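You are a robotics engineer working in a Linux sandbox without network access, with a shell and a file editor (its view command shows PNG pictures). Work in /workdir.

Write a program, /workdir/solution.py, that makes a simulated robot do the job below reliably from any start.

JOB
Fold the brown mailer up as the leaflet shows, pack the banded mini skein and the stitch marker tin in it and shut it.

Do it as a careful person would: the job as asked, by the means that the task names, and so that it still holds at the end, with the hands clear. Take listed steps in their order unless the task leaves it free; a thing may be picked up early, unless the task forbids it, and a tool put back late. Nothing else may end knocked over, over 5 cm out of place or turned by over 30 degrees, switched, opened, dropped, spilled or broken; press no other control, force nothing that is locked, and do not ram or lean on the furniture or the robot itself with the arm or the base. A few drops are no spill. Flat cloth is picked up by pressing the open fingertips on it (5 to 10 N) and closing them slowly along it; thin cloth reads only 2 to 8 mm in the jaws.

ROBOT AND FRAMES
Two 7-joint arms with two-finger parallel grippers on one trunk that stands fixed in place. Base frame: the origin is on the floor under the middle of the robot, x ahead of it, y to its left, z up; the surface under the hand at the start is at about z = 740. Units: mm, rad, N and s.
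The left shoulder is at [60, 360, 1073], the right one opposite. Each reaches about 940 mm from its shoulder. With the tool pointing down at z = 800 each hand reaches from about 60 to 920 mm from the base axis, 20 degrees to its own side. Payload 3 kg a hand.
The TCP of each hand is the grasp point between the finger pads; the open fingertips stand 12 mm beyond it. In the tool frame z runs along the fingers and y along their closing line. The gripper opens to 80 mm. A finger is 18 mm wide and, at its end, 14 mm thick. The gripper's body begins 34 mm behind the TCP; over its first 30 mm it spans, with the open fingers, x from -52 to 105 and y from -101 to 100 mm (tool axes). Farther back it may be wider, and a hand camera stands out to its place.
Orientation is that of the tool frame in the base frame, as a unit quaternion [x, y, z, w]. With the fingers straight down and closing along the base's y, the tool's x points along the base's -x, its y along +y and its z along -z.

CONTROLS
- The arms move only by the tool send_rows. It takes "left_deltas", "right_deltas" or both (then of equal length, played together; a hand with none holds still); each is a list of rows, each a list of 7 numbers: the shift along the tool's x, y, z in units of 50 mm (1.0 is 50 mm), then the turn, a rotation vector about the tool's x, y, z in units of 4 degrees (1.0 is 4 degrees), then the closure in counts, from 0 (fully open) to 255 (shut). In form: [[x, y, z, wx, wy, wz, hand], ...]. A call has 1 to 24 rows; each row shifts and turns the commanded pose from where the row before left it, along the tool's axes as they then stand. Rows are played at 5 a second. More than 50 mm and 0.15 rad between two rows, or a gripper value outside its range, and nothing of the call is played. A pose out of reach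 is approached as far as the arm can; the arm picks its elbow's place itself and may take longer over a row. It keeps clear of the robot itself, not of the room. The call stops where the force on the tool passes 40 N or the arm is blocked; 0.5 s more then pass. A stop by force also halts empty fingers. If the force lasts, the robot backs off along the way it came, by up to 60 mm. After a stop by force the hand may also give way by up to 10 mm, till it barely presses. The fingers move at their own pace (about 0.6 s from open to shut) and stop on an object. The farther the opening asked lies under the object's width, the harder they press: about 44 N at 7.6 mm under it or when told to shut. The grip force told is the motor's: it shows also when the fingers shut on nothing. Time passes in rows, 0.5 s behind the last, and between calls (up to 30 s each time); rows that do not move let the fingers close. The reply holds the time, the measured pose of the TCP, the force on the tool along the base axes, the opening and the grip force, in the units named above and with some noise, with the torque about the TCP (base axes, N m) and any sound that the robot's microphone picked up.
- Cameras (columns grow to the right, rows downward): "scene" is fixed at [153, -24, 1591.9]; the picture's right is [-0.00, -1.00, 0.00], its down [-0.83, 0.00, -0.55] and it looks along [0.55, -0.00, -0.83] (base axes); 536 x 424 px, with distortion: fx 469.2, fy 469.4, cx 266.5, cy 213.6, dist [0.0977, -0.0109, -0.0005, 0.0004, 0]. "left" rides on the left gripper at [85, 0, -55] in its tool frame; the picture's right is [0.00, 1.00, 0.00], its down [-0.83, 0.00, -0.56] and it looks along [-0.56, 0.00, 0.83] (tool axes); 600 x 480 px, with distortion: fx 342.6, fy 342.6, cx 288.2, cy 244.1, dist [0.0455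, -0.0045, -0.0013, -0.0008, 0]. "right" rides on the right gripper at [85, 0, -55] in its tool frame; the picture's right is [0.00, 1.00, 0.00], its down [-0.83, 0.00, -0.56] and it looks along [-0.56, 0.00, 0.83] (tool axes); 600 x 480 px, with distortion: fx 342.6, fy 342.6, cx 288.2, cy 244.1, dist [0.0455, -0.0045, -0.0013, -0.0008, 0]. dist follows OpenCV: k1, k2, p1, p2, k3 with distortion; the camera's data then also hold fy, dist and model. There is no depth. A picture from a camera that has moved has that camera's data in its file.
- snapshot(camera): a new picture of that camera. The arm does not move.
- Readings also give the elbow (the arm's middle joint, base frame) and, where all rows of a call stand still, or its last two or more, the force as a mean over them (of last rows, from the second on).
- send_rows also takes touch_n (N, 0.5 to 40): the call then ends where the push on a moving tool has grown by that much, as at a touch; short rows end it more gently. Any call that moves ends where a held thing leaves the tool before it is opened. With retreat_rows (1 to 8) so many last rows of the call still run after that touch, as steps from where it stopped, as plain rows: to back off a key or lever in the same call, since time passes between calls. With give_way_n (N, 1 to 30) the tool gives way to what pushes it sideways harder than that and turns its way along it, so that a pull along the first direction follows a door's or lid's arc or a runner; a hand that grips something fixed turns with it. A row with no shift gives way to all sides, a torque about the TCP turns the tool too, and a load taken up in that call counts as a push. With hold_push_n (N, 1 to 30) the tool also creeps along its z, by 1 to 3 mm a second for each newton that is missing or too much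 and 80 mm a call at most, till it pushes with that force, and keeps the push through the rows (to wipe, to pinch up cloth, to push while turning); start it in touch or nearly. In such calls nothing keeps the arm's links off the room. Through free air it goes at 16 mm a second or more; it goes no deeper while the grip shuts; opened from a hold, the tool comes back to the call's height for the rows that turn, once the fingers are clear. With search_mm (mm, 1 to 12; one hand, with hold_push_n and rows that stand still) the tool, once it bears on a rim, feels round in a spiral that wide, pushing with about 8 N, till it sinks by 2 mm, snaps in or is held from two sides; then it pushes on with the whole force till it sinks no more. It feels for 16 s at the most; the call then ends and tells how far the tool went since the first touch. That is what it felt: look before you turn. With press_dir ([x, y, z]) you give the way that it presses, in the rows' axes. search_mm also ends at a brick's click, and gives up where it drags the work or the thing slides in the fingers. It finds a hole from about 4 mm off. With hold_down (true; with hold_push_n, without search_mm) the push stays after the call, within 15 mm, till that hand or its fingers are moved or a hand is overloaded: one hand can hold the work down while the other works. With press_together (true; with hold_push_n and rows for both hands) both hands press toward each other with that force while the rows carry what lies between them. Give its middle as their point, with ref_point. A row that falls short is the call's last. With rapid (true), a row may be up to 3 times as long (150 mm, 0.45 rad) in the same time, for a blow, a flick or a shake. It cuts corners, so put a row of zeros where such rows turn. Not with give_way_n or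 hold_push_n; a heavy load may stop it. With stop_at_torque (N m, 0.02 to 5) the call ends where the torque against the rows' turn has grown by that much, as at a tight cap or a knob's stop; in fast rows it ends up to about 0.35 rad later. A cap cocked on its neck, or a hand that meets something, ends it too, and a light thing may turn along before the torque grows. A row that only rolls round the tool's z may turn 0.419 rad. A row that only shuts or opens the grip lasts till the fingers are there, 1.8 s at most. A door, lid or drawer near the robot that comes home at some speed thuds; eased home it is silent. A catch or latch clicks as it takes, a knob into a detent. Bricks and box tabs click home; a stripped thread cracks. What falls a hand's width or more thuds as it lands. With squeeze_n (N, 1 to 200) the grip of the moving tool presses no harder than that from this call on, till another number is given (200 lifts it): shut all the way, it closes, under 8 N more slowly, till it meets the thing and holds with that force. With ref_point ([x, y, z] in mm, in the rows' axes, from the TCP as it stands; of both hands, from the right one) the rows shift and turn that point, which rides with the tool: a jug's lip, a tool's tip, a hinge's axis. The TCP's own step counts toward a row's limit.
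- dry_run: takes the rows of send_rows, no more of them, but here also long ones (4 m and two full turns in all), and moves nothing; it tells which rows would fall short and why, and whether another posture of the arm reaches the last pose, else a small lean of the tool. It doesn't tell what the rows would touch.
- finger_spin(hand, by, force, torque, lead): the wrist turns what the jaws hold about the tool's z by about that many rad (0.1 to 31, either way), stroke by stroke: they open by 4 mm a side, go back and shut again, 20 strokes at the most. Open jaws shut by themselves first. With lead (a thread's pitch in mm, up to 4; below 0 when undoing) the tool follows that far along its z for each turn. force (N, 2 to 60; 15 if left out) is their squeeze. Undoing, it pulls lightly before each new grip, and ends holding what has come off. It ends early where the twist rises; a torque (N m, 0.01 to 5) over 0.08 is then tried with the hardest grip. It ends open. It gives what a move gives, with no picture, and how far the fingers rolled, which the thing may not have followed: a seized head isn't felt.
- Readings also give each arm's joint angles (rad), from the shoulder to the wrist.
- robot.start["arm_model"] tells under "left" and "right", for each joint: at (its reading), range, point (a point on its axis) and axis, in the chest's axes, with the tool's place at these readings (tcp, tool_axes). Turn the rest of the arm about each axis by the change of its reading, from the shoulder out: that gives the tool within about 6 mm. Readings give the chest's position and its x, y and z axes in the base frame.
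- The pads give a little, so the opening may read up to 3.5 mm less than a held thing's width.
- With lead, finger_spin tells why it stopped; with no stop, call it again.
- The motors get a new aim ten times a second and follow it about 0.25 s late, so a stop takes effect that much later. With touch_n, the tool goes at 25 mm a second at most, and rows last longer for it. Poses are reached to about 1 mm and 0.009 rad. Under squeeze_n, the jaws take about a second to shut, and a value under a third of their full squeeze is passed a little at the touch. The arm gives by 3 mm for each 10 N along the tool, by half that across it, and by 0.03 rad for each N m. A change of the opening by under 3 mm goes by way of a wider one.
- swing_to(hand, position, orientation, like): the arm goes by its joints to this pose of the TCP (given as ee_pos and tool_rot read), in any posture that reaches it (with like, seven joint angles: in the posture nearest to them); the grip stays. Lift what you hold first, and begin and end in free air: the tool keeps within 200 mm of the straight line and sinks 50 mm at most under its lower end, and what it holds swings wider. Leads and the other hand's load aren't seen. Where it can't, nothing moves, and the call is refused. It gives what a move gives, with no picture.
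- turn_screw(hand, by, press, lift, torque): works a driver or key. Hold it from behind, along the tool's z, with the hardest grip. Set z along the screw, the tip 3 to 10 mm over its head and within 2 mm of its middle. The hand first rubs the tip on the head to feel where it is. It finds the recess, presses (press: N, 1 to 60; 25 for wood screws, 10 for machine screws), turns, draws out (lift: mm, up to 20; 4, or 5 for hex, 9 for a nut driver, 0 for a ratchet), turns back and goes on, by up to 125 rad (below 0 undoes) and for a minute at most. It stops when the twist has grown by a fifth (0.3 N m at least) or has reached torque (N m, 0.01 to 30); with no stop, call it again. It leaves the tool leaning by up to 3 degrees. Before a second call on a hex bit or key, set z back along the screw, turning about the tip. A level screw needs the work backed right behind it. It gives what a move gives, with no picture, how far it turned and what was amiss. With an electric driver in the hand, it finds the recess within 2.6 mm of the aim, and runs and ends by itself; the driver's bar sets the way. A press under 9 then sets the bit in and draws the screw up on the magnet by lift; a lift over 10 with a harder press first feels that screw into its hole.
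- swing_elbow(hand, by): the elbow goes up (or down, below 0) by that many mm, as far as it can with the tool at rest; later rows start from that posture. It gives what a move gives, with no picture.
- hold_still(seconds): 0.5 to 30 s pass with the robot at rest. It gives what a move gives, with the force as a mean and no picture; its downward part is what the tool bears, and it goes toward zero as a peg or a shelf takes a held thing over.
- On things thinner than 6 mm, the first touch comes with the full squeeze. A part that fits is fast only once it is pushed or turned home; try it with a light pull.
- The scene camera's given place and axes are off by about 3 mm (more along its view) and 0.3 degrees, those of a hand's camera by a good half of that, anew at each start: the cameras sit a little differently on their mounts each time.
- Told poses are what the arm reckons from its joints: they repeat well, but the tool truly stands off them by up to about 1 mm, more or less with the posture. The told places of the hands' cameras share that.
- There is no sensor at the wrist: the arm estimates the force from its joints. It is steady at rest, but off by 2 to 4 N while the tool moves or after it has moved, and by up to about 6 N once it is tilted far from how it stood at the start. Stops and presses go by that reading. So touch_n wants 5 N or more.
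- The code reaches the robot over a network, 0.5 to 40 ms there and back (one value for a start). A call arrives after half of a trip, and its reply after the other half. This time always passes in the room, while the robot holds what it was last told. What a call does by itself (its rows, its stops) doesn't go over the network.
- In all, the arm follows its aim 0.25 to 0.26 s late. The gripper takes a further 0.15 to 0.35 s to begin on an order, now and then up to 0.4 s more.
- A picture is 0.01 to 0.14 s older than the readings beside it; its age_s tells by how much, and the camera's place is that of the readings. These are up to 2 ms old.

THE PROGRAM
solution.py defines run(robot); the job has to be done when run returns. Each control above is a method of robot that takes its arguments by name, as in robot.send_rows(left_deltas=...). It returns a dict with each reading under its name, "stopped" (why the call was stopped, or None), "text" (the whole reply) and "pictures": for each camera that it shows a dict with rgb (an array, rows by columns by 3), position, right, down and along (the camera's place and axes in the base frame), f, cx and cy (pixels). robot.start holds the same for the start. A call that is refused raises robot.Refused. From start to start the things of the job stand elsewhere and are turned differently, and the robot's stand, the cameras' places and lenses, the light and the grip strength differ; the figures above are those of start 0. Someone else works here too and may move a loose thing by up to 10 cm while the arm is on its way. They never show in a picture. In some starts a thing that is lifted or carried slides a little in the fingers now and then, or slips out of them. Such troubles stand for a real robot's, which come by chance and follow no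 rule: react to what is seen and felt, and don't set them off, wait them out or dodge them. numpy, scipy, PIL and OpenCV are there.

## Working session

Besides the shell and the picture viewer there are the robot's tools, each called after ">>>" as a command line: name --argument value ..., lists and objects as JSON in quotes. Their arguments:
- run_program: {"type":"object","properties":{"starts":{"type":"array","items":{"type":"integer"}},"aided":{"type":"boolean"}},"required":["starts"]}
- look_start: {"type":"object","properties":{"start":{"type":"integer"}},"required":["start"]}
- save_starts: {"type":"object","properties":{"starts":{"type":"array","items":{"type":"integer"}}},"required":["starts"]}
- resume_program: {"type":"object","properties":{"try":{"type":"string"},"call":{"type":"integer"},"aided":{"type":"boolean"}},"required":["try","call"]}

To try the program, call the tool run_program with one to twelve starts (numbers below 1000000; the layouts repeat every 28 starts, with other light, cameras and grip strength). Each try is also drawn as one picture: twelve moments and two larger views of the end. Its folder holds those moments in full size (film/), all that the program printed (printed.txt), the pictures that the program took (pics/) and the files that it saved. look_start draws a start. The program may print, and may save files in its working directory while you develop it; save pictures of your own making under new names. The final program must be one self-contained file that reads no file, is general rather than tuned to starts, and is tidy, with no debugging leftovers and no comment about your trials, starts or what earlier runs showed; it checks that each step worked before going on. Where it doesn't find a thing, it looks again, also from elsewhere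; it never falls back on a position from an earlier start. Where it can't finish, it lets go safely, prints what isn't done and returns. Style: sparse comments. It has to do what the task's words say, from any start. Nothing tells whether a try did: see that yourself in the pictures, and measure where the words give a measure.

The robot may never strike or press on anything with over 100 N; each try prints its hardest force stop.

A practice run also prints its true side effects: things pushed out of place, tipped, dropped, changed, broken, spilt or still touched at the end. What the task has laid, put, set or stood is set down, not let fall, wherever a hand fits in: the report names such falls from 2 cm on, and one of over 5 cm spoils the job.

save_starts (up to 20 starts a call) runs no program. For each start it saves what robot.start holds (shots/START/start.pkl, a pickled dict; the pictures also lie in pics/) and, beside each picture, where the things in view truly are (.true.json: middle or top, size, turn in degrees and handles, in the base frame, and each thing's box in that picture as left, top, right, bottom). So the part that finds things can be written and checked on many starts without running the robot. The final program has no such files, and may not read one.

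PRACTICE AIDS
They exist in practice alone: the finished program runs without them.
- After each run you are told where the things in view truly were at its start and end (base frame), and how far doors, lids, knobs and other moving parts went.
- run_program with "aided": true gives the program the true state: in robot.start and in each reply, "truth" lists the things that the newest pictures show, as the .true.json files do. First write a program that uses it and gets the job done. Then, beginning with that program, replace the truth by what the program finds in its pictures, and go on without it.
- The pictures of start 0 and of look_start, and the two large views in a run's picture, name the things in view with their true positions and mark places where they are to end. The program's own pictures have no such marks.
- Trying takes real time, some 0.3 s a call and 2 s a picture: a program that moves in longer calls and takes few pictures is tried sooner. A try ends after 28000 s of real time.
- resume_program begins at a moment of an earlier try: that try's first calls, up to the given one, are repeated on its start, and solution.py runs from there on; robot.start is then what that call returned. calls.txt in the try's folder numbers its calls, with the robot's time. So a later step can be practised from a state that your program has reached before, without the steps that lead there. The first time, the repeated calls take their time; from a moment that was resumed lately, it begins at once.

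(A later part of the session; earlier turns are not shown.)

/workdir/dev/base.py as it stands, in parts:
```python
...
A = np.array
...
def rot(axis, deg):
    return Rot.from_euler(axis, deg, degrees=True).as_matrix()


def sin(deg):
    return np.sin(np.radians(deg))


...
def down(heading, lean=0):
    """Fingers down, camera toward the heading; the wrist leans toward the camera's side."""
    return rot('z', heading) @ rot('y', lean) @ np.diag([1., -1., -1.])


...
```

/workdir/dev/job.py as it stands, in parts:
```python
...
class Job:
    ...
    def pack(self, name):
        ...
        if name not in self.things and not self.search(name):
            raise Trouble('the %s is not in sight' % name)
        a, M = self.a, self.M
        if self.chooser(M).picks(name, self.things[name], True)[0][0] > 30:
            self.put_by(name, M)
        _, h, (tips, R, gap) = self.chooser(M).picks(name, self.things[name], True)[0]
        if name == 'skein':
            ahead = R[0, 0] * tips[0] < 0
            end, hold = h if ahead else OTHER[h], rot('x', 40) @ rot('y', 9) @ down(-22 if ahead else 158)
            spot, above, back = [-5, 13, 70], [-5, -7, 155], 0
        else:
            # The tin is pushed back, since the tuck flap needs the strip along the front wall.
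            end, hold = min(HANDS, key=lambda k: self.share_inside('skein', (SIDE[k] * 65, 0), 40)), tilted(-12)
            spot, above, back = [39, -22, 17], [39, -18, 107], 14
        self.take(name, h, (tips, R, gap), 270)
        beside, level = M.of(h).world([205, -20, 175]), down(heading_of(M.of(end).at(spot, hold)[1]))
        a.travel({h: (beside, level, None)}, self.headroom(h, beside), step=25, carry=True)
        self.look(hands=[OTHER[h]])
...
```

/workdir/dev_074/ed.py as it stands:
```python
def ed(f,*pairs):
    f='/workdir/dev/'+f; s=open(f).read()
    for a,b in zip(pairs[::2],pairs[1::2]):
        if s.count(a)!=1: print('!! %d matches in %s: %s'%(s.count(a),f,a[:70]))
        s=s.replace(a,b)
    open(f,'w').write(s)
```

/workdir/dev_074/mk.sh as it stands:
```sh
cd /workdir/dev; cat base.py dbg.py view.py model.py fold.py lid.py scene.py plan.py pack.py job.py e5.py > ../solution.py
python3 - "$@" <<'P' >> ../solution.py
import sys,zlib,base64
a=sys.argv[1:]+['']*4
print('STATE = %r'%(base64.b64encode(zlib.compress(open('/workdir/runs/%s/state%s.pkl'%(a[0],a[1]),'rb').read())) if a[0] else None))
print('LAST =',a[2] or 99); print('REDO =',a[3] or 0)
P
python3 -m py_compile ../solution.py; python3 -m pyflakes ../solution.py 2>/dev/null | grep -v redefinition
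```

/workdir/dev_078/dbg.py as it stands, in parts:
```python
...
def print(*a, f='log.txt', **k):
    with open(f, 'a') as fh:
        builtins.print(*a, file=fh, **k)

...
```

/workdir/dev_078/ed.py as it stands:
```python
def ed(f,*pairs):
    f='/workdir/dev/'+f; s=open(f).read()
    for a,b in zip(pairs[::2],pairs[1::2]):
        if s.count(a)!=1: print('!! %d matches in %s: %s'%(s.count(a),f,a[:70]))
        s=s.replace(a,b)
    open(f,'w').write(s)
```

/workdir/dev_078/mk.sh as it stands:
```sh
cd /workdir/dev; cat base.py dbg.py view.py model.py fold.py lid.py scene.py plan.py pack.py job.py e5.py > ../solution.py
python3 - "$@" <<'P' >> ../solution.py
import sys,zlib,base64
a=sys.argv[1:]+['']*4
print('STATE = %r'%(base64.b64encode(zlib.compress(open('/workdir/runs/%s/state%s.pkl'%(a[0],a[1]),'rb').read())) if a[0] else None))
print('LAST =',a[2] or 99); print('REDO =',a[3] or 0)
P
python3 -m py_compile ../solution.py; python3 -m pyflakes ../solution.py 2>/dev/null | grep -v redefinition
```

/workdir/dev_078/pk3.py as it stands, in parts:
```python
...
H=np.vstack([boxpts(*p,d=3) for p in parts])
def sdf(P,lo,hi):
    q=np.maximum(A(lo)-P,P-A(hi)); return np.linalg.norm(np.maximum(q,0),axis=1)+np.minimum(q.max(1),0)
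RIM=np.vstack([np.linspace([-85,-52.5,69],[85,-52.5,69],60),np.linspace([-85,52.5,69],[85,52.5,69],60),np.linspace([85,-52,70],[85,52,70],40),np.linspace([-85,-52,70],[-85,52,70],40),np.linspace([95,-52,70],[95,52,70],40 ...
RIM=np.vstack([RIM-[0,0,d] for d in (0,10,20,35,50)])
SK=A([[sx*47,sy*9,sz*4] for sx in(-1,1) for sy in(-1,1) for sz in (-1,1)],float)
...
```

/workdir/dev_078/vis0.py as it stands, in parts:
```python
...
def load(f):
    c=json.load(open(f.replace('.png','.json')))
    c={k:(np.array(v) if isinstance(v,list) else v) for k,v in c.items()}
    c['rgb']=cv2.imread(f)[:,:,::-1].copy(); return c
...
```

```bash
cd /workdir; python3 - <<'P'
import json,glob
f=sorted(glob.glob('shots/0/pics/*.true.json'))[0]
for f in sorted(glob.glob('shots/0/pics/*.true.json')):
    d=json.load(open(f))
    L=d if isinstance(d,list) else d.get('things',d)
    for t in L:
        if any(k in t['name'] for k in ('skein','tin','inside')): print(t)
P
cat dev/lid.py; grep -n "def tilted" -A4 dev/*.py; cat dev/e5.py; head -50 dev/pk3.py
```

```text
{'name': 'banded mini skein', 'centre': [851.0, 205.0, 752.0], 'size': [110.0, 35.0, 24.0], 'yaw': 93.0, 'tilt': 0, 'foot_top_z': [740.0, 764.0], 'box': [214, 272, 306, 302]}
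{'name': 'brown mailer inside', 'top': [581.0, -12.0, 743.0], 'size': [142.0, 81.0], 'yaw': -148.0}
{'name': 'stitch marker tin', 'centre': [481.0, -245.0, 749.0], 'size': [48.0, 48.0, 18.0], 'yaw': -168.0, 'tilt': 0, 'foot_top_z': [740.0, 758.0]}
{'name': 'banded mini skein', 'centre': [851.0, 205.0, 752.0], 'size': [110.0, 35.0, 24.0], 'yaw': 93.0, 'tilt': 0, 'foot_top_z': [740.0, 764.0], 'box': [575, 271, 601, 295]}
{'name': 'brown mailer inside', 'top': [581.0, -12.0, 743.0], 'size': [142.0, 81.0], 'yaw': -148.0}
{'name': 'stitch marker tin', 'centre': [481.0, -245.0, 749.0], 'size': [48.0, 48.0, 18.0], 'yaw': -168.0, 'tilt': 0, 'foot_top_z': [740.0, 758.0]}
{'name': 'banded mini skein', 'centre': [851.0, 205.0, 752.0], 'size': [110.0, 35.0, 24.0], 'yaw': 93.0, 'tilt': 0, 'foot_top_z': [740.0, 764.0], 'box': [144, 155, 194, 171]}
{'name': 'brown mailer inside', 'top': [581.0, -12.0, 743.0], 'size': [142.0, 81.0], 'yaw': -148.0}
{'name': 'stitch marker tin', 'centre': [481.0, -245.0, 749.0], 'size': [48.0, 48.0, 18.0], 'yaw': -168.0, 'tilt': 0, 'foot_top_z': [740.0, 758.0], 'box': [374, 302, 402, 330]}


# Shutting

HINGE = A([0, 54, 68.5])


class Closer(Folder):
    def on_lid(self, h, M, lid, p, R, gap=None, ref=(0, 0, TIP)):
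        """p and R are given as if the lid stood upright on its hinge."""
        return M.of(h).at(HINGE + rot('x', lid) @ A(p, float), rot('x', lid) @ R, gap, ref)

    def on_tuck(self, h, M, lid, tuck, off=0, gap=None):
        x, lean = (56, -65) if h == 'left' else (59, -80)
        p = A([x + off, 0, 104.5]) + rot('x', tuck) @ [0, 0, 30]
        return self.on_lid(h, M, lid, p, rot('x', tuck) @ down(180, lean), gap)

    def way_to_tuck(self, h, M):
        M = M.of(h)
        return [M.at([240, 0, 170], down(0), 44), M.at([230, 0, 200], down(270)), M.at([210, 50, 200], down(180, -20))]

    def take_tuck(self, h, M, lid, tuck):
        self.a.move(h, *self.way_to_tuck(h, M), *[self.on_tuck(h, M, lid, tuck, d) for d in (110, 0)])
        self.pinch(h)

    def drop_tuck(self, h, M, lid, tuck):
        self.a.jaws(h, 44)
        self.a.leave(h, self.on_tuck(h, M, lid, tuck, 110))
        self.a.move(h, *self.way_to_tuck(h, M)[::-1])

    def fold_wing(self, h, M, lid):
        a, R = self.a, down(0, 75)

        def push(wing, r=50):
            p = A([82.2, 0, 66]) + rot('z', -wing) @ [r - 14 * (wing > 90), 1.5, 0]
            return self.on_lid(h, M, lid, p, R, 50, (-9, 25 + 14 * (wing <= 90), TIP))

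        def pinch(x, gap):
            return self.on_lid(h, M, lid, [x, 1.5, 66], R, gap, (-9, -gap / 2, TIP))
        a.move(h, push(-10, 100), push(-20))
        a.move(h, *[push(w) for w in range(-10, 111, 6)])
        a.move(h, pinch(56, 40), step=4)
        a.move(h, *[pinch(x, g) for x, g in zip(np.linspace(54, 48, 7), np.linspace(36.6, 16.5, 7)) for _ in 'ab'])
        a.wait(5)
        a.move(h, *[pinch(x, g) for x, g in zip(np.linspace(48, 54, 5), np.linspace(20, 40, 5)) for _ in 'ab'])
        a.move(h, pinch(95, 40), step=8)
        a.leave(h, pinch(190, 40))

    def crease(self, M, lid, tuck):
        a = self.a

        def wing(off, gap):
            return self.on_lid('right', M, lid, [117 + off, 0, 58], down(0, 75), gap)
        if tuck > 42:
            self.take_tuck('left', M, lid, 56)
        else:
            a.move('right', wing(80, 60), wing(0, 60))
            self.pinch('right')
            self.take_tuck('left', M, lid, tuck)
            a.move('left', *[self.on_tuck('left', M, lid, t) for t in np.linspace(tuck, 102, 16)])
            a.wait(5)
            a.move('left', *[self.on_tuck('left', M, lid, t) for t in np.linspace(96, 56, 6)])
            a.jaws('right', 40)
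            a.leave('right', wing(60, 40))
        self.fold_wing('right', M, lid)
        self.drop_tuck('left', M, lid, 56)

    def lower(self, M, lid, wing):
        self.take_tuck('right', M, lid, 56)
        if wing < 75:
            self.fold_wing('left', M, lid)
        self.bend_hinge(M, lid, 56, 55)

    def reopen(self, M, lid, tuck):
        way = [M.of('left').at(p, down(0, 55), 0) for p in ([190, -50, 140], [105, -40, 90], [84, -40, 80])]
        self.a.move('left', *way, step=20)
        self.take_tuck('right', M, lid, tuck)
        self.bend_hinge(M, lid, tuck, 0)
        self.a.leave('left', *way[::-1])

    def bend_hinge(self, M, lid, tuck, beyond):
        """Swings the lid by its tuck flap so far that it springs back to about 30 degrees."""
        self.a.move('right', *[self.on_tuck('right', M, t, tuck) for t in np.linspace(lid, beyond, 20)])
        self.a.wait(5)
        self.a.move('right', *[self.on_tuck('right', M, t, tuck) for t in np.linspace(beyond, 34, 6)])
        self.drop_tuck('right', M, 34, tuck)

    def tuck_in(self, M, tucked):
        """Guides the tuck flap behind the front wall, squares that wall and presses the lid down; tells if it is home."""
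        a = self.a

        def push(lid, tuck, off=0):
            p = [-15, 0, 104.5] + rot('x', tuck) @ [0, 1.5 + off, 34]
            return M.at(HINGE + rot('x', lid) @ p, down(270, 25), 0, BLOCK_SIDE)

        def cap(lid, off=0):
            rear, along = A([25, 56.5 + off, 58 + off]), rot('x', lid) @ UP
            d = HINGE + rot('x', lid) @ [25, 1.5, 0] - [25, 56.5, 58]
            d += along * (np.sqrt(76 ** 2 - d @ d + (d @ along) ** 2) - d @ along)
            return M.at(rear, rot('x', -np.degrees(np.arctan2(d[2], -d[1]))) @ down(0), 76, (0, -38, TIP))

        def both(*stops):
            a.play({'left': [push(*s) for s in stops],
                    'right': [cap(max(38, lid - over(100, tuck) / 6)) for lid, tuck, *_ in stops]})
        if not tucked:
            a.play({'right': [M.at([170, 130, 150], down(0), 76), cap(38, 20), cap(38)],
                    'left': [M.at([-170, -50, 190], down(225, 15), 0), M.at([-70, -55, 200], down(270, 25)),
                             push(39, 55, 20)]})
            both((39, 55, 8), (40, 55), (42, 59), (45, 64), *[(48, t) for t in range(70, 123, 4)])
            both(*[(t, 122) for t in range(50, 62, 2)], (62, 120), (64, 117), (66, 113))
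            square = [M.at([20, y, 56], down(270, 25), 0, BLOCK_SIDE) for y in (-76, -64, -58, -55, -54, -54, -54, -76)]
            a.move('left', push(66, 100, 6), push(66, 90, 20), *square, M.at([-150, -100, 150], down(240, 10)))
        else:
            a.move('right', M.at([170, 130, 150], down(0), 76), cap(70, 60), cap(70, 10))
        a.move('right', *[cap(t) for t in np.arange(66.8, 92.1, 1.2)])
        a.wait(10)
        home = a.force('right')[2] < 12
        a.move('right', cap(85), cap(70, 10), cap(70, 60))
        return home
dev/fold.py:11:def tilted(deg):
dev/fold.py-12-    return rot('y', deg) @ down(270)
dev/fold.py-13-
dev/fold.py-14-
dev/fold.py-15-class Folder:

import time, zlib, base64
SHOTS = []
_snap = Arms.snapshot
def _snapshot(self, h):
    s = _snap(self, h); SHOTS.append((h, s)); return s
Arms.snapshot = _snapshot

def dump(job, kind, before, **k):
    with open('looks.pkl', 'ab') as fh:
        pickle.dump(dict(kind=kind, shots=list(SHOTS), cams={h: dict(vars(c)) for h, c in job.cameras.items()}, before=before and before.state, true=true_state() if TRUE else None,
                         things={n: TRUE.get(n) for n in ('banded mini skein', 'stitch marker tin')}, flip=FLIP[0], **k), fh)
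    del SHOTS[:]

_astray = astray
def astray(name, view, T, *g):
    d = _astray(name, view, T, *g); print('ASTRAY', name, round(d))
    with open('astray.pkl', 'ab') as fh: pickle.dump((name, SHOTS[-1][1], dict(vars(view.camera)), T.o, T.yaw, g), fh)
    return d

_play = Arms.play
def play(self, paths, *a, **k):
    r = _play(self, paths, *a, **k)
    for h in paths:
        (p, R), (q, Q) = self.pose(h), self.aim[h]
        d, w = np.linalg.norm(p - q), np.degrees(Rot.from_matrix(R.T @ Q).magnitude())
        if (d > 2 or w > 1) and np.linalg.norm(self.force(h)) < 7: print('DRIFT', h[0], p - q, '%.1f F%.0f' % (w, np.linalg.norm(self.force(h))))
    return r
Arms.play = play

Plain = Job
class Job(Plain):
    first = -1
    def views(self, *hands, **k):
        FLIP[0] = self.mirror
        if SHOTS: dump(self, 'other', self.mailer)
        return Plain.views(self, *hands, **k)
    def look(self, aim=(), **k):
        old = self.mailer
        try: Plain.look(self, aim, **k)
        finally:
            dump(self, 'look', old, expected=dict(aim))
            m = self.mailer
            if TRUE:
                T = m.but(true_state())
                print('LOOK', getattr(old, 'scores', ''), ' '.join('%.1f' % wrap(m[k] - T[k]) for k in ('x', 'y', 'yaw')), ' '.join('%s %.0f(%.0f)' % (k, m[k], T[k]) for k in PANELS if abs(m[k] - T[k]) > (12 if 'ear' in k else 4.5)))
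            else: print('LOOK', getattr(old, 'scores', ''), ' '.join('%s %.0f' % (k, m[k]) for k in ['x', 'y', 'yaw', *aim]))
    def steps(self):
        for i, s in enumerate(Plain.steps(self)):
            if i < self.first: continue
            if i > LAST: return
            print('STEP', i, s[0], 'after call', SPY.n)
            t, pl = self.plan.table, lambda P: (P.o, P.yaw)
            pickle.dump(dict(i=i, cams={h: dict(vars(c)) for h, c in self.cameras.items()}, mirror=self.mirror, let_in=self.let_in, mailer=self.mailer.state, things={k: pl(v) for k, v in self.things.items()}, work=pl(self.plan.work),
                 edges=t.edges, distance=np.int16(np.clip(t.distance, -99, 99)), bare=np.int16(np.clip(t.bare, -99, 99))), open('state%d.pkl' % i, 'wb'))
            yield s
    def bring(self):
        if not STATE:
            Plain.bring(self)
            return print('CAL', [(c.mount * [1, 1, 1, 1e3, 1e3, 1e3]) for c in self.cameras.values()], TRUE and ['%.1f' % wrap(self.mailer[k] - true_state()[k]) for k in ('x', 'y', 'yaw')])
        s = pickle.loads(zlib.decompress(base64.b64decode(STATE)))
        for h in HANDS: vars(self.cameras[h]).update(s['cams'][h])
        for k in ('mirror', 'let_in'): setattr(self, k, s[k])
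        self.first, self.mailer, self.things = s['i'], Mailer(**s['mailer']), {k: Place(*v) for k, v in s['things'].items()}
        if self.mirror < 0: self.a = Arms(Mirrored(self.a.robot, self.a.last))
        self.plan = p = Plan.__new__(Plan); p.table = t = Table.__new__(Table); p.work = Place(*s['work']); t.leaflet = None
        t.points, t.edges, t.distance, t.bare = grid((650, 0), 800, 4, TABLE), s['edges'], np.float32(s['distance']), np.float32(s['bare'])
        self.mailer = self.mailer.but(REDO or {}); self.look()

_run = run
def run(robot):
    global SPY
    SPY = Spy(robot)
    try: _run(SPY)
    except Exception: print(traceback.format_exc())
    builtins.print(''.join(l[:150].rstrip() + '\n' for l in open('log.txt') if l.startswith(('Hitch', 'Not done', 'The mailer', 'Traceback'))))
import os; os.environ['OMP_NUM_THREADS']='1'
exec(open('/workdir/dev/base.py').read())
import sys
from scipy.optimize import minimize
np.set_printoptions(precision=1,suppress=True)
def boxpts(x,y,h,d=7):
    g=[np.linspace(a,b,int(abs(b-a)/d)+2) for a,b in (x,y,h)]
    P=A(list(itertools.product(*g))); on=sum((np.isclose(P[:,i],s[0])|np.isclose(P[:,i],s[1]))*1 for i,s in enumerate((x,y,h)))
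    return P[on>=2]*[1,1,-1]
w=21
parts=[((-9,9),(w,w+15),(0,16)),((-10,10),(w,w+21),(16,31)),((-10,10),(w,w+26),(31,46))]
parts+=[(a,(-b[1],-b[0]),c) for a,b,c in parts]+[((-20,20),(-102,102),(46,130)),((-52,-20),(-16,16),(56,93)),((76,114),(-15,15),(60,90)),((-45,45),(-45,45),(120,250))]
H=np.vstack([boxpts(*p,d=3) for p in parts])
def sdf(P,lo,hi):
    q=np.maximum(A(lo)-P,P-A(hi)); return np.linalg.norm(np.maximum(q,0),axis=1)+np.minimum(q.max(1),0)
RIM=np.vstack([np.linspace([-85,-52.5,69],[85,-52.5,69],60),np.linspace([-85,52.5,69],[85,52.5,69],60),np.linspace([85,-52,70],[85,52,70],40),np.linspace([-85,-52,70],[-85,52,70],40),np.linspace([95,-52,70],[95,52,70],40),np.linspace([-95,-52,70],[-95,52,70],40)])
RIM=np.vstack([RIM-[0,0,d] for d in (0,10,20,35,50)])
SK=A([[sx*47,sy*9,sz*4] for sx in(-1,1) for sy in(-1,1) for sz in (-1,1)],float)
def cons(v,lid):
    off,lean,hd,ax,ay,x,y,z=v
    R=rot('x',ax)@rot('y',ay)@down(hd); t=A([x,y,z])
    P=H@R.T+t; L=(P-[0,54,68.5])@rot('x',lid)
    c=[(-1.5-L[:,1]).min()-3]
    Q=(RIM-t)@R*[1,1,-1]
    c+=[sdf(Q,[p[0][0],p[1][0],p[2][0]],[p[0][1],p[1][1],p[2][1]]).min()-3 for p in parts]
    B=A([[sx*20,sy*102,-46] for sx in(-1,1) for sy in (-1,1)]); F=A([[sx*9,sy*(w+14),0] for sx in(-1,1) for sy in (-1,1)])@R.T+t
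    c+=[50-np.abs(F[:,1]).max(),82-np.abs(F[:,0]).max()]
    S=((SK+[0,0,12]-[off,0,4+9*abs(sin(lean))])@down(0,lean))@R.T+t
    c+=[S[:,2].min()-8-4,52.5-8-4-np.abs(S[:,1]).max(),82-8-np.abs(S[:,0]).max()]
    ax_=S[4]-S[0]; ang=np.degrees(np.arctan2(abs(ax_[1]),abs(ax_[0])))
    m=S.mean(0); seg=m+np.linspace(-.4,.4,15)[:,None]*ax_
    lo=S[S[:,2].argsort()[:4]].mean(0); far=m+ax_/94*55*np.sign(ax_[0])
    c+=[far[0]-26,34-far[0],m[1]-float(sys.argv[2]),8-ang]
    return A(c),m,(round(ang),round(S[:,2].min()-11),round(np.degrees(np.arcsin(R[2,1]))),round(np.degrees(np.arcsin(abs(ax_[2])/94))),far,S[:,2].min())
lid=float(sys.argv[1]); rng=np.random.default_rng(0); res=[]
print(cons([-37,-15,-17,38,20,-48,10,70],lid))
for k in range(3):
    v=[-38,-22,rng.uniform(-30,0),rng.uniform(20,40),rng.uniform(20,40),rng.uniform(-50,0),10,75]
    r=minimize(lambda v:cons(v,lid)[2][-1]+.3*v[-1],v,method='SLSQP',bounds=[(-float(sys.argv[4])-.1,-float(sys.argv[4])),(-float(sys.argv[3]),-float(sys.argv[3])+.1),(-100,100),(-10,60),(-50,50),(-80,80),(-50,50),(20,100)],constraints=dict(type='ineq',fun=lambda v:cons(v,lid)[0]),options=dict(maxiter=40,eps=1e-2))
    c,m,ang=cons(r.x,lid)
    if c.min()>-.5: res.append((r.fun,r.x,m,ang))
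for r in sorted(res,key=lambda r:r[0])[:1]: print(sys.argv[1:],r[1],r[2],r[3])
```

```bash
cd /workdir/dev; cat > pk10.py <<'P'
import os; os.environ['OMP_NUM_THREADS']='1'
src=open('/workdir/dev/pk3.py').read().split('def cons')[0]
exec(src)
def cons(v,lid,ymin):
    off,lean,hd,ax,ay,x,y,z=v
    R=rot('x',ax)@rot('y',ay)@down(hd); t=A([x,y,z])
    P=H@R.T+t; L=(P-[0,54,68.5])@rot('x',lid)
    c=[(-1.5-L[:,1]).min()-2]
    Q=(RIM-t)@R*[1,1,-1]
    c+=[sdf(Q,[p[0][0],p[1][0],p[2][0]],[p[0][1],p[1][1],p[2][1]]).min()-2 for p in parts]
    F=A([[sx*9,sy*(w+14),0] for sx in(-1,1) for sy in (-1,1)])@R.T+t
    c+=[50-np.abs(F[:,1]).max(),82-np.abs(F[:,0]).max()]
    S=((SK+[0,0,12]-[off,0,10+9*abs(sin(lean))-7])@down(0,lean))@R.T+t
    c+=[S[:,2].min()-8-3,52.5-8-2-S[:,1].max(),S[:,1].min()-8-ymin,79-8-np.abs(S[:,0]).max()]
    ax_=S[4]-S[0]; ang=np.degrees(np.arctan2(ax_[1],ax_[0]))
    m=S.mean(0)
    return A(c),m,(round(ang),round(S[:,2].min()-11),round(np.degrees(np.arcsin(R[2,1]))),round(np.degrees(np.arcsin(abs(ax_[2])/94))),S[:,0].min().round()-8,S[:,0].max().round()+8)
rng=np.random.default_rng(int(sys.argv[2])); ymin=float(sys.argv[1]); lid=-4
print('now',cons([-36,-22,-22,40,9,-5,13,70],lid,ymin))
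for sgn in (-1,1):
  res=[]
  for k in range(6):
    v=[36*sgn,10*sgn,rng.uniform(-90,0) if k%2 else rng.uniform(0,60),rng.uniform(10,30),rng.uniform(-20,20),rng.uniform(-50,50),-10,55]
    r=minimize(lambda v:cons(v,lid,ymin)[1][2],v,method='SLSQP',bounds=[sorted((0,38*sgn)),sorted((0,25*sgn)),(-100,100),(-10,60),(-50,50),(-80,80),(-50,50),(10,100)],constraints=dict(type='ineq',fun=lambda v:cons(v,lid,ymin)[0]),options=dict(maxiter=60,eps=1e-2))
    c,m,ang=cons(r.x,lid,ymin)
    if c.min()>-.7: res.append((r.fun,r.x,m,ang))
  for r in sorted(res,key=lambda r:r[0])[:3]: print(ymin,sgn,r[1],r[2],r[3])
P
(python3 pk10.py -32 0 > /tmp/a.txt & python3 pk10.py -48 0 > /tmp/b.txt; wait; cat /tmp/a.txt /tmp/b.txt)
```

```text
now (array([-6.5, 24.7, 10.7,  1.5, 20.8, 36.3, 51.1,  2. , 45. ,  1.1, 70.7,
        9.1, 55.8,  4.4, 19. , 23.3,  2.4]), array([26.2, 11.4, 51.3]), (4, 4, -33, 38, np.float64(-24.0), np.float64(77.0)))
-32.0 -1 [-38.  -17.1 -35.1  38.2   0.  -27.2  10.6  62.6] [ 4.  -3.6 45. ] (-18, 0, -30, 35, np.float64(-47.0), np.float64(55.0))
-32.0 -1 [-32.8 -12.4 -38.2  39.9   7.5   3.8  10.7  63.1] [29.9 -2.9 47. ] (-20, 0, -26, 39, np.float64(-19.0), np.float64(79.0))
-32.0 -1 [-38.  -25.  -24.9  36.3   8.3  -1.4   0.7  70.7] [29.8 -2.3 48.6] (1, 0, -29, 41, np.float64(-19.0), np.float64(79.0))
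-32.0 1 [38.  17.1 35.1 38.2  0.   4.2 10.5 62.6] [-27.1  -3.6  45. ] (18, 0, -30, 35, np.float64(-78.0), np.float64(24.0))
-32.0 1 [38.  17.4 35.1 38.1  0.2 18.4 10.4 62.6] [-12.8  -3.6  45. ] (18, 0, -30, 35, np.float64(-64.0), np.float64(38.0))
-32.0 1 [38.  16.5 35.2 38.4 -0.8 45.1 10.6 62.8] [13.9 -3.5 45.1] (18, 0, -30, 35, np.float64(-37.0), np.float64(65.0))
now (array([-6.5, 24.7, 10.7,  1.5, 20.8, 36.3, 51.1,  2. , 45. ,  1.1, 70.7,
        9.1, 55.8,  4.4, 19. , 39.3,  2.4]), array([26.2, 11.4, 51.3]), (4, 4, -33, 38, np.float64(-24.0), np.float64(77.0)))
-48.0 -1 [-17.  -17.3 -90.   16.6  -0.   14.7  18.9  44.8] [14.7  1.2 40.5] (-90, 0, 0, 34, np.float64(-2.0), np.float64(32.0))
-48.0 -1 [-37.9 -12.2 -40.9  34.5  -0.5   0.5   7.9  57.8] [ 29.7 -12.4  42.8] (-29, 0, -26, 32, np.float64(-20.0), np.float64(79.0))
-48.0 -1 [-38.  -24.9 -36.4  28.6  -3.   -4.7  -3.1  64.3] [ 25.4 -17.5  45.4] (-21, 0, -24, 36, np.float64(-24.0), np.float64(75.0))
-48.0 1 [38.  13.3 40.7 34.   1.3 16.3  7.4 58. ] [-13.  -12.6  42.8] (29, 0, -26, 32, np.float64(-62.0), np.float64(36.0))
-48.0 1 [35.5 11.9 42.1 34.3 -0.  -3.4  8.1 57. ] [-30.2 -11.8  43.1] (30, 0, -25, 33, np.float64(-79.0), np.float64(19.0))
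-48.0 1 [38.  25.  36.4 28.6  3.1 47.9 -3.1 64.3] [ 17.8 -17.5  45.4] (21, 0, -24, 36, np.float64(-32.0), np.float64(68.0))
```

```bash
cd /workdir/dev; python3 - <<'P'
s=open('pk10.py').read().split("for sgn in")[0]+'''
res=[]
for k in range(10):
    v=[36,rng.uniform(0,20),rng.uniform(-70,-40),rng.uniform(0,15),rng.uniform(-10,10),rng.uniform(-30,0),-20,35]
    r=minimize(lambda v:cons(v,lid,ymin)[1][2],v,method='SLSQP',bounds=[(0,40),(-10,25),(-100,100),(-10,60),(-50,50),(-80,80),(-50,50),(10,100)],constraints=dict(type='ineq',fun=lambda v:cons(v,lid,ymin)[0]),options=dict(maxiter=60,eps=1e-2))
    c,m,ang=cons(r.x,lid,ymin)
    print(round(c.min(),1),c.argmin(),r.x,m,ang)
'''
open('pk11.py','w').write(s.replace('lid=-4','lid=float(sys.argv[3])'))
P
(python3 pk11.py -50 0 -4 > /tmp/a.txt & python3 pk11.py -48 0 -15 > /tmp/b.txt; wait; cat /tmp/a.txt /tmp/b.txt)
```

```text
now (array([-6.5, 24.7, 10.7,  1.5, 20.8, 36.3, 51.1,  2. , 45. ,  1.1, 70.7,
        9.1, 55.8,  4.4, 19. , 41.3,  2.4]), array([26.2, 11.4, 51.3]), (4, 4, -33, 38, np.float64(-24.0), np.float64(77.0)))
-0.0 2 [ 24.3  25.  -58.2  -0.5   6.6  -1.2 -20.3  37.3] [-14.5   0.3  33.1] (-56, 0, 6, 22, np.float64(-55.0), np.float64(26.0))
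-77.4 13 [ 36.3  24.6 100.   60.  -46.7  77.8 -50.   10. ] [ 89.5 -65.  -21.3] (144, -77, 31, 59, np.float64(54.0), np.float64(125.0))
-0.0 7 [  0.  -10.  -66.1  18.4  11.4 -29.9   3.6  32.9] [-27.9   0.3  39.3] (-65, 0, 3, 31, np.float64(-62.0), np.float64(6.0))
-55.3 13 [ 11.5   3.4  91.8  60.   49.3  77.9 -24.7  10. ] [ 84.  -34.8   2. ] (87, -55, -21, 64, np.float64(66.0), np.float64(102.0))
-0.0 7 [  0.  -10.  -64.8  18.    8.3  -4.7   3.6  34.8] [-3.1  0.3 41.3] (-63, 3, 0, 30, np.float64(-38.0), np.float64(32.0))
0.0 13 [  2.6  -9.9 -88.4  21.4  -4.   22.2   1.9  31.7] [21.6  0.2 39.4] (-87, 0, -4, 31, np.float64(3.0), np.float64(41.0))
-0.0 0 [ 24.6  25.  -58.7  -1.1  12.1 -23.9 -20.6  35.2] [-37.6   0.3  31.9] (-54, 0, 11, 19, np.float64(-79.0), np.float64(4.0))
-0.0 0 [  0.  -10.  -64.9  18.    8.4  -6.1   3.6  34.9] [-4.5  0.3 41.3] (-63, 3, 0, 30, np.float64(-40.0), np.float64(31.0))
-0.0 7 [  0.  -10.  -66.1  18.4  11.4 -27.    3.6  32.9] [-25.    0.3  39.3] (-65, 0, 3, 31, np.float64(-59.0), np.float64(9.0))
-0.0 2 [  9.3  25.  -52.2  23.5  12.8  14.1  -6.5  51.3] [ 8.   0.3 56.7] (-51, 40, -5, 1, np.float64(-37.0), np.float64(53.0))
now (array([12.6, 24.7, 10.7,  1.5, 20.8, 36.3, 51.1,  2. , 45. ,  1.1, 70.7,
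        9.1, 55.8,  4.4, 19. , 39.3,  2.4]), array([26.2, 11.4, 51.3]), (4, 4, -33, 38, np.float64(-24.0), np.float64(77.0)))
-0.0 2 [ 28.4  25.  -57.9  -3.9   7.7 -10.4 -22.   41.8] [-26.1   1.2  35. ] (-54, 0, 9, 24, np.float64(-67.0), np.float64(15.0))
-0.0 7 [40.  12.1 36.5 28.6  0.  18.   8.5 52.2] [-14.6 -12.   39.4] (28, 0, -23, 28, np.float64(-66.0), np.float64(36.0))
-0.0 3 [  0.  -10.  -64.9  20.   12.8 -44.5   4.8  34.5] [-42.3   1.3  40.6] (-64, 0, 2, 33, np.float64(-77.0), np.float64(-8.0))
-0.0 14 [ 36.6  24.6 -92.1 -10.   -0.8  23.9 -31.8  57.6] [25.3  1.3 41.2] (-93, 0, -1, 35, np.float64(6.0), np.float64(44.0))
-0.0 7 [  0.  -10.  -62.8  19.1   9.8 -11.2   4.7  35.8] [-9.4  1.3 42.2] (-61, 3, 0, 31, np.float64(-46.0), np.float64(27.0))
-0.0 2 [ 33.   22.7 -58.   -8.8   6.9  13.4 -24.5  46.5] [-4.6  2.  36.9] (-54, 0, 10, 26, np.float64(-46.0), np.float64(36.0))
-0.0 7 [ 29.   25.  -58.7  -4.9  10.7 -21.9 -22.6  41.6] [-37.8   1.3  34.9] (-54, 0, 12, 23, np.float64(-79.0), np.float64(3.0))
-0.0 7 [  0.  -10.  -62.8  19.1   9.8 -18.4   4.7  35.7] [-16.6   1.2  42. ] (-61, 3, 0, 31, np.float64(-53.0), np.float64(20.0))
-0.0 7 [  0.  -10.  -64.8  20.   12.7 -36.9   4.7  34.4] [-34.7   1.3  40.6] (-64, 0, 2, 33, np.float64(-69.0), np.float64(0.0))
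-0.0 7 [ 33.1  25.  -61.4  -6.8   9.2   0.4 -26.   46.9] [-16.3   1.2  36.9] (-56, 0, 11, 26, np.float64(-56.0), np.float64(23.0))
```

```bash
cd /workdir/dev; python3 - <<'P'
import sys
sys.argv=['',-32,0]
s=open('pk10.py').read().split("for sgn in")[0]
exec(s)
for v in ([-36,-22,-22,40,13,-5,13,70],[-36,-22,-26,40,9,-5,13,70],[-36,-22,-26,40,10,-5,14,69],[-36,-22,-28,40,9,-5,14,69],[-36,-22,-27,40,11,-5,14,69],[-36,-22,-28,40,10,-3,15,68]):
    c,m,a=cons(v,-4,-32); print(v,c[[0,3,4,7,8,11,13,14,15,16]],m,a)
P
```

```text
now (array([-6.5, 24.7, 10.7,  1.5, 20.8, 36.3, 51.1,  2. , 45. ,  1.1, 70.7,
        9.1, 55.8,  4.4, 19. , 23.3,  2.4]), array([26.2, 11.4, 51.3]), (4, 4, -33, 38, np.float64(-24.0), np.float64(77.0)))
[-36, -22, -22, 40, 13, -5, 13, 70] [-7.9  1.5 19.3  1.3 45.3  8.9  1.1 16.  23.   4.9] [25.2 12.8 49.6] (7, 1, -32, 41, np.float64(-24.0), np.float64(74.0))
[-36, -22, -26, 40, 9, -5, 13, 70] [-6.1  2.2 20.5  2.6 46.6  9.2  1.7 23.2 23.7  4.1] [25.2  9.5 49.9] (1, 2, -32, 40, np.float64(-25.0), np.float64(75.0))
[-36, -22, -26, 40, 10, -5, 14, 69] [-7.6  2.4 18.6  1.1 46.3  8.1 -0.1 21.4 24.7  4.7] [25.  10.9 48.5] (1, 0, -31, 41, np.float64(-24.0), np.float64(74.0))
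[-36, -22, -28, 40, 9, -5, 14, 69] [-6.8  2.9 19.   1.4 47.1  8.2 -0.6 23.  23.7  5. ] [24.7  9.6 48.3] (-1, -1, -31, 41, np.float64(-25.0), np.float64(74.0))
[-36, -22, -27, 40, 11, -5, 14, 69] [-7.9  2.6 18.2  1.2 46.8  8.  -1.5 21.7 24.7  5.8] [24.5 10.8 47.8] (1, -2, -30, 42, np.float64(-24.0), np.float64(73.0))
[-36, -22, -28, 40, 10, -3, 15, 68] [-8.3  3.1 17.1  0.  46.8  7.1 -2.4 22.  25.4  3.6] [26.4 11.  46.9] (0, -2, -30, 42, np.float64(-23.0), np.float64(75.0))
```

```bash
cd /workdir/dev; python3 - <<'P'
from ed import ed
ed('job.py', "down(-22 if ahead else 158)", "down(-28 if ahead else 152)", "[-5, 13, 70], [-5, -7, 155]", "[-5, 14, 69], [-5, -7, 155]")
P
cd ..; sh dev/mk.sh 089_start603551 7 8
```

```text
(no output)
```

>>> resume_program --try "089_start603551" --call 244 --aided true

```text
start 603551: the program ran to its end; ended at 593 s after 62 calls; force stops 0; side effects: banded mini skein was let fall 3 cm into its place; picture: runs/090_start603551/film.png
truly, at the start (base frame, mm): brown mailer middle [601.0, -38.0, 741.0], turned -19.0 degrees; banded mini skein middle [780.0, 256.0, 752.0], turned -46.0 degrees; brown mailer inside top [602.0, -34.0, 743.0], turned -19.0 degrees; stitch marker tin middle [366.0, -315.0, 749.0], turned -62.0 degrees; brown mailer left lid wing middle [556.0, 161.0, 741.0], turned to 0.0 degrees (shut 90.0, open 0.0); mailer leaflet middle [848.0, -350.0, 873.0], turned -133.0 degrees; brown mailer lid middle [657.0, 126.0, 741.0], turned to -0.0 degrees (shut 90.0, open 0.0); brown mailer tuck flap middle [684.0, 204.0, 741.0], turned to -0.0 degrees (shut 90.0, open 0.0); brown mailer right front ear middle [681.0, -156.0, 741.0], turned to -0.0 degrees (shut 90.0, open 0.0);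 brown mailer front wall middle [573.0, -120.0, 741.0], turned to 0.0 degrees (shut 90.0, open 0.0); brown mailer left back ear middle [521.0, 81.0, 741.0], turned to 0.0 degrees (shut 90.0, open 0.0); brown mailer back wall middle [629.0, 45.0, 741.0], turned to -0.0 degrees (shut 90.0, open 0.0); brown mailer right lid wing middle [758.0, 92.0, 741.0], turned to 0.0 degrees (shut 90.0, open 0.0); brown mailer left front ear middle [465.0, -82.0, 741.0], turned to -0.0 degrees (shut 90.0, open 0.0); brown mailer left outer wall middle [481.0, 3.0, 741.0], turned to -0.0 degrees (shut 90.0, open 0.0); brown mailer right outer wall middle [721.0, -79.0, 741.0], turned to -0.0 degrees (shut 90.0, open 0.0)
truly, at the end (base frame, mm): brown mailer middle [503.0, -152.0, 741.0], turned -98.0 degrees; banded mini skein middle [533.0, -146.0, 755.0]; brown mailer inside top [507.0, -153.0, 743.0], turned -98.0 degrees; stitch marker tin middle [490.0, -191.0, 752.0], turned -98.0 degrees; brown mailer right lid wing middle [553.0, -267.0, 860.0], turned to 0.1 degrees (shut 90.0, open 0.0); brown mailer left lid wing middle [581.0, -55.0, 860.0], turned to 1.4 degrees (shut 90.0, open 0.0); brown mailer left wall top middle [516.0, -63.0, 809.0], turned to 90.0 degrees (shut 90.0, open 0.0); brown mailer right wall top middle [491.0, -242.0, 808.0], turned to 90.6 degrees (shut 90.0, open 0.0); brown mailer tuck flap middle [571.0, -162.0, 942.0], turned to 15.2 degrees (shut 90.0, open 0.0); brown mailer left outer wall middle [516.0, -60.0, 775.0], turned to 89.6 degrees (shut 90.0, open 0.0); brown mailer right outer wall middle [491.0, -245.0, 775.0], turned to 89.6 degrees (shut 90.0, open 0.0); brown mailer left inner wall middle [515.0, -67.0, 776.0], turned to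 89.4 degrees (shut 90.0, open 0.0); brown mailer right inner wall middle [492.0, -238.0, 775.0], turned to 88.8 degrees (shut 90.0, open 0.0); brown mailer lid middle [567.0, -161.0, 860.0], turned to -5.2 degrees (shut 90.0, open 0.0); brown mailer right back ear middle [522.0, -246.0, 775.0], turned to 89.5 degrees (shut 90.0, open 0.0); brown mailer left back ear middle [547.0, -67.0, 775.0], turned to 89.5 degrees (shut 90.0, open 0.0)
truly, parts that move: brown mailer left lid wing turns from 90 (shut) to 0 (open) degrees: 0 at the start, 0 to 2.7 on the way, 1.4 at the end; brown mailer lid turns from 90 (shut) to 0 (open) degrees: -0 at the start, -18.1 to 11.8 on the way, -5.2 at the end; brown mailer tuck flap turns from 90 (shut) to 0 (open) degrees: -0 at the start, -10.2 to 89.3 on the way, 15.2 at the end; brown mailer right front ear turns from 90 (shut) to 0 (open) degrees: -0 at the start, -37.5 to 158.3 on the way, 89.5 at the end; brown mailer front wall turns from 90 (shut) to 0 (open) degrees: 0 at the start, 0 to 150.6 on the way, 89.7 at the end; brown mailer left back ear turns from 90 (shut) to 0 (open) degrees: 0 at the start, -1.5 to 141 on the way, 89.5 at the end; brown mailer back wall turns from 90 (shut) to 0 (open) degrees: -0 at the start, -0 to 135.5 on the way, 87.2 at the end; brown mailer right lid wing turns from 90 (shut) to 0 (open) degrees: 0 at the start, 0 to 0.2 on the way, 0.1 at the end
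The mailer is folded, packed and shut.
```

```bash
cd /workdir; grep -v DRIFT runs/090_start603551/log.txt | cut -c1-170 | sed -n 1,36p
```

```text
1 491s stand l(-186 -68 270.1)w80.0 r(189 -65 270.1)w79.8 lid=-5 tuck=15 lfe=90 rfe=90 lo=90 lt=90 li=89 ro=90 rt=91 ri=89 |M 503 -152 741 y-98 t0|S 780 256 752 y-46 t0|T
LOOK  1.8 -1.0 0.4 
STEP 7 packing the skein after call 5
6 496s stand r(522 -128 290.4)w79.8 F=90 B=87 lbe=90  
8 501s take l(-465 195 121.8)w80.0  
10 503s take l(-464 195 36.6)w49.0  
11 505s take l(-464 194 6.2)w49.0  
12 509s take l(-464 194 6.3)w17.0 |S 780 257 752 y999 t99 
ASTRAY skein 3
14 510s take l(-463 194 20.8)w17.0 |S 779 256 766 y999 t99 
15 515s pack l(-205 -19 163.6)w17.0 |S 489 35 897 y999 t99 
16 518s stand r(188 -65 269.5)w79.8  
LOOK  1.2 -0.9 0.1 
19 521s stand r(281 -30 290.0)w79.8  
21 526s pack l(-4 15 94.1)w17.0 rbe=90 |S 506 -171 815 y999 t99 
22 528s set_down l(-4 15 93.7)w17.0  
23 530s set_down l(-5 16 69.1)w17.0 |S 507 -171 791 y999 t99 
24 532s set_down l(-5 15 69.2)w25.5  
25 533s set_down l(-5 15 69.2)w41.5 |S 533 -146 755 y999 t99 
26 533s set_down l(-4 16 94.1)w41.5  
27 536s pack l(-170 -89 267.7)w41.5  
29 539s stand l(-187 -67 269.7)w80.0 r(188 -66 269.9)w79.8  
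LOOK  1.7 -1.0 0.4 
STEP 8 packing the tin after call 33
34 547s stand l(-768 -309 289.9)w80.0  
36 552s take r(325 142 64.2)w79.8  
38 553s take r(323 145 39.3)w61.8  
39 556s take r(323 145 9.0)w61.8  
40 558s take r(323 145 9.0)w46.5  
ASTRAY tin 3
42 559s take r(323 145 23.8)w46.5 |T 599 -493 764 y-61 t0 
43 563s pack r(206 -17 163.4)w46.5 |T 455 -353 903 y-99 t0 
44 567s stand l(-186 -68 270.0)w80.0  
LOOK  2.0 -1.2 0.7 
47 572s stand l(-563 -149 289.9)w80.0  
49 576s pack r(40 -19 41.9)w46.5 |T 476 -188 782 y-99 t12 
```

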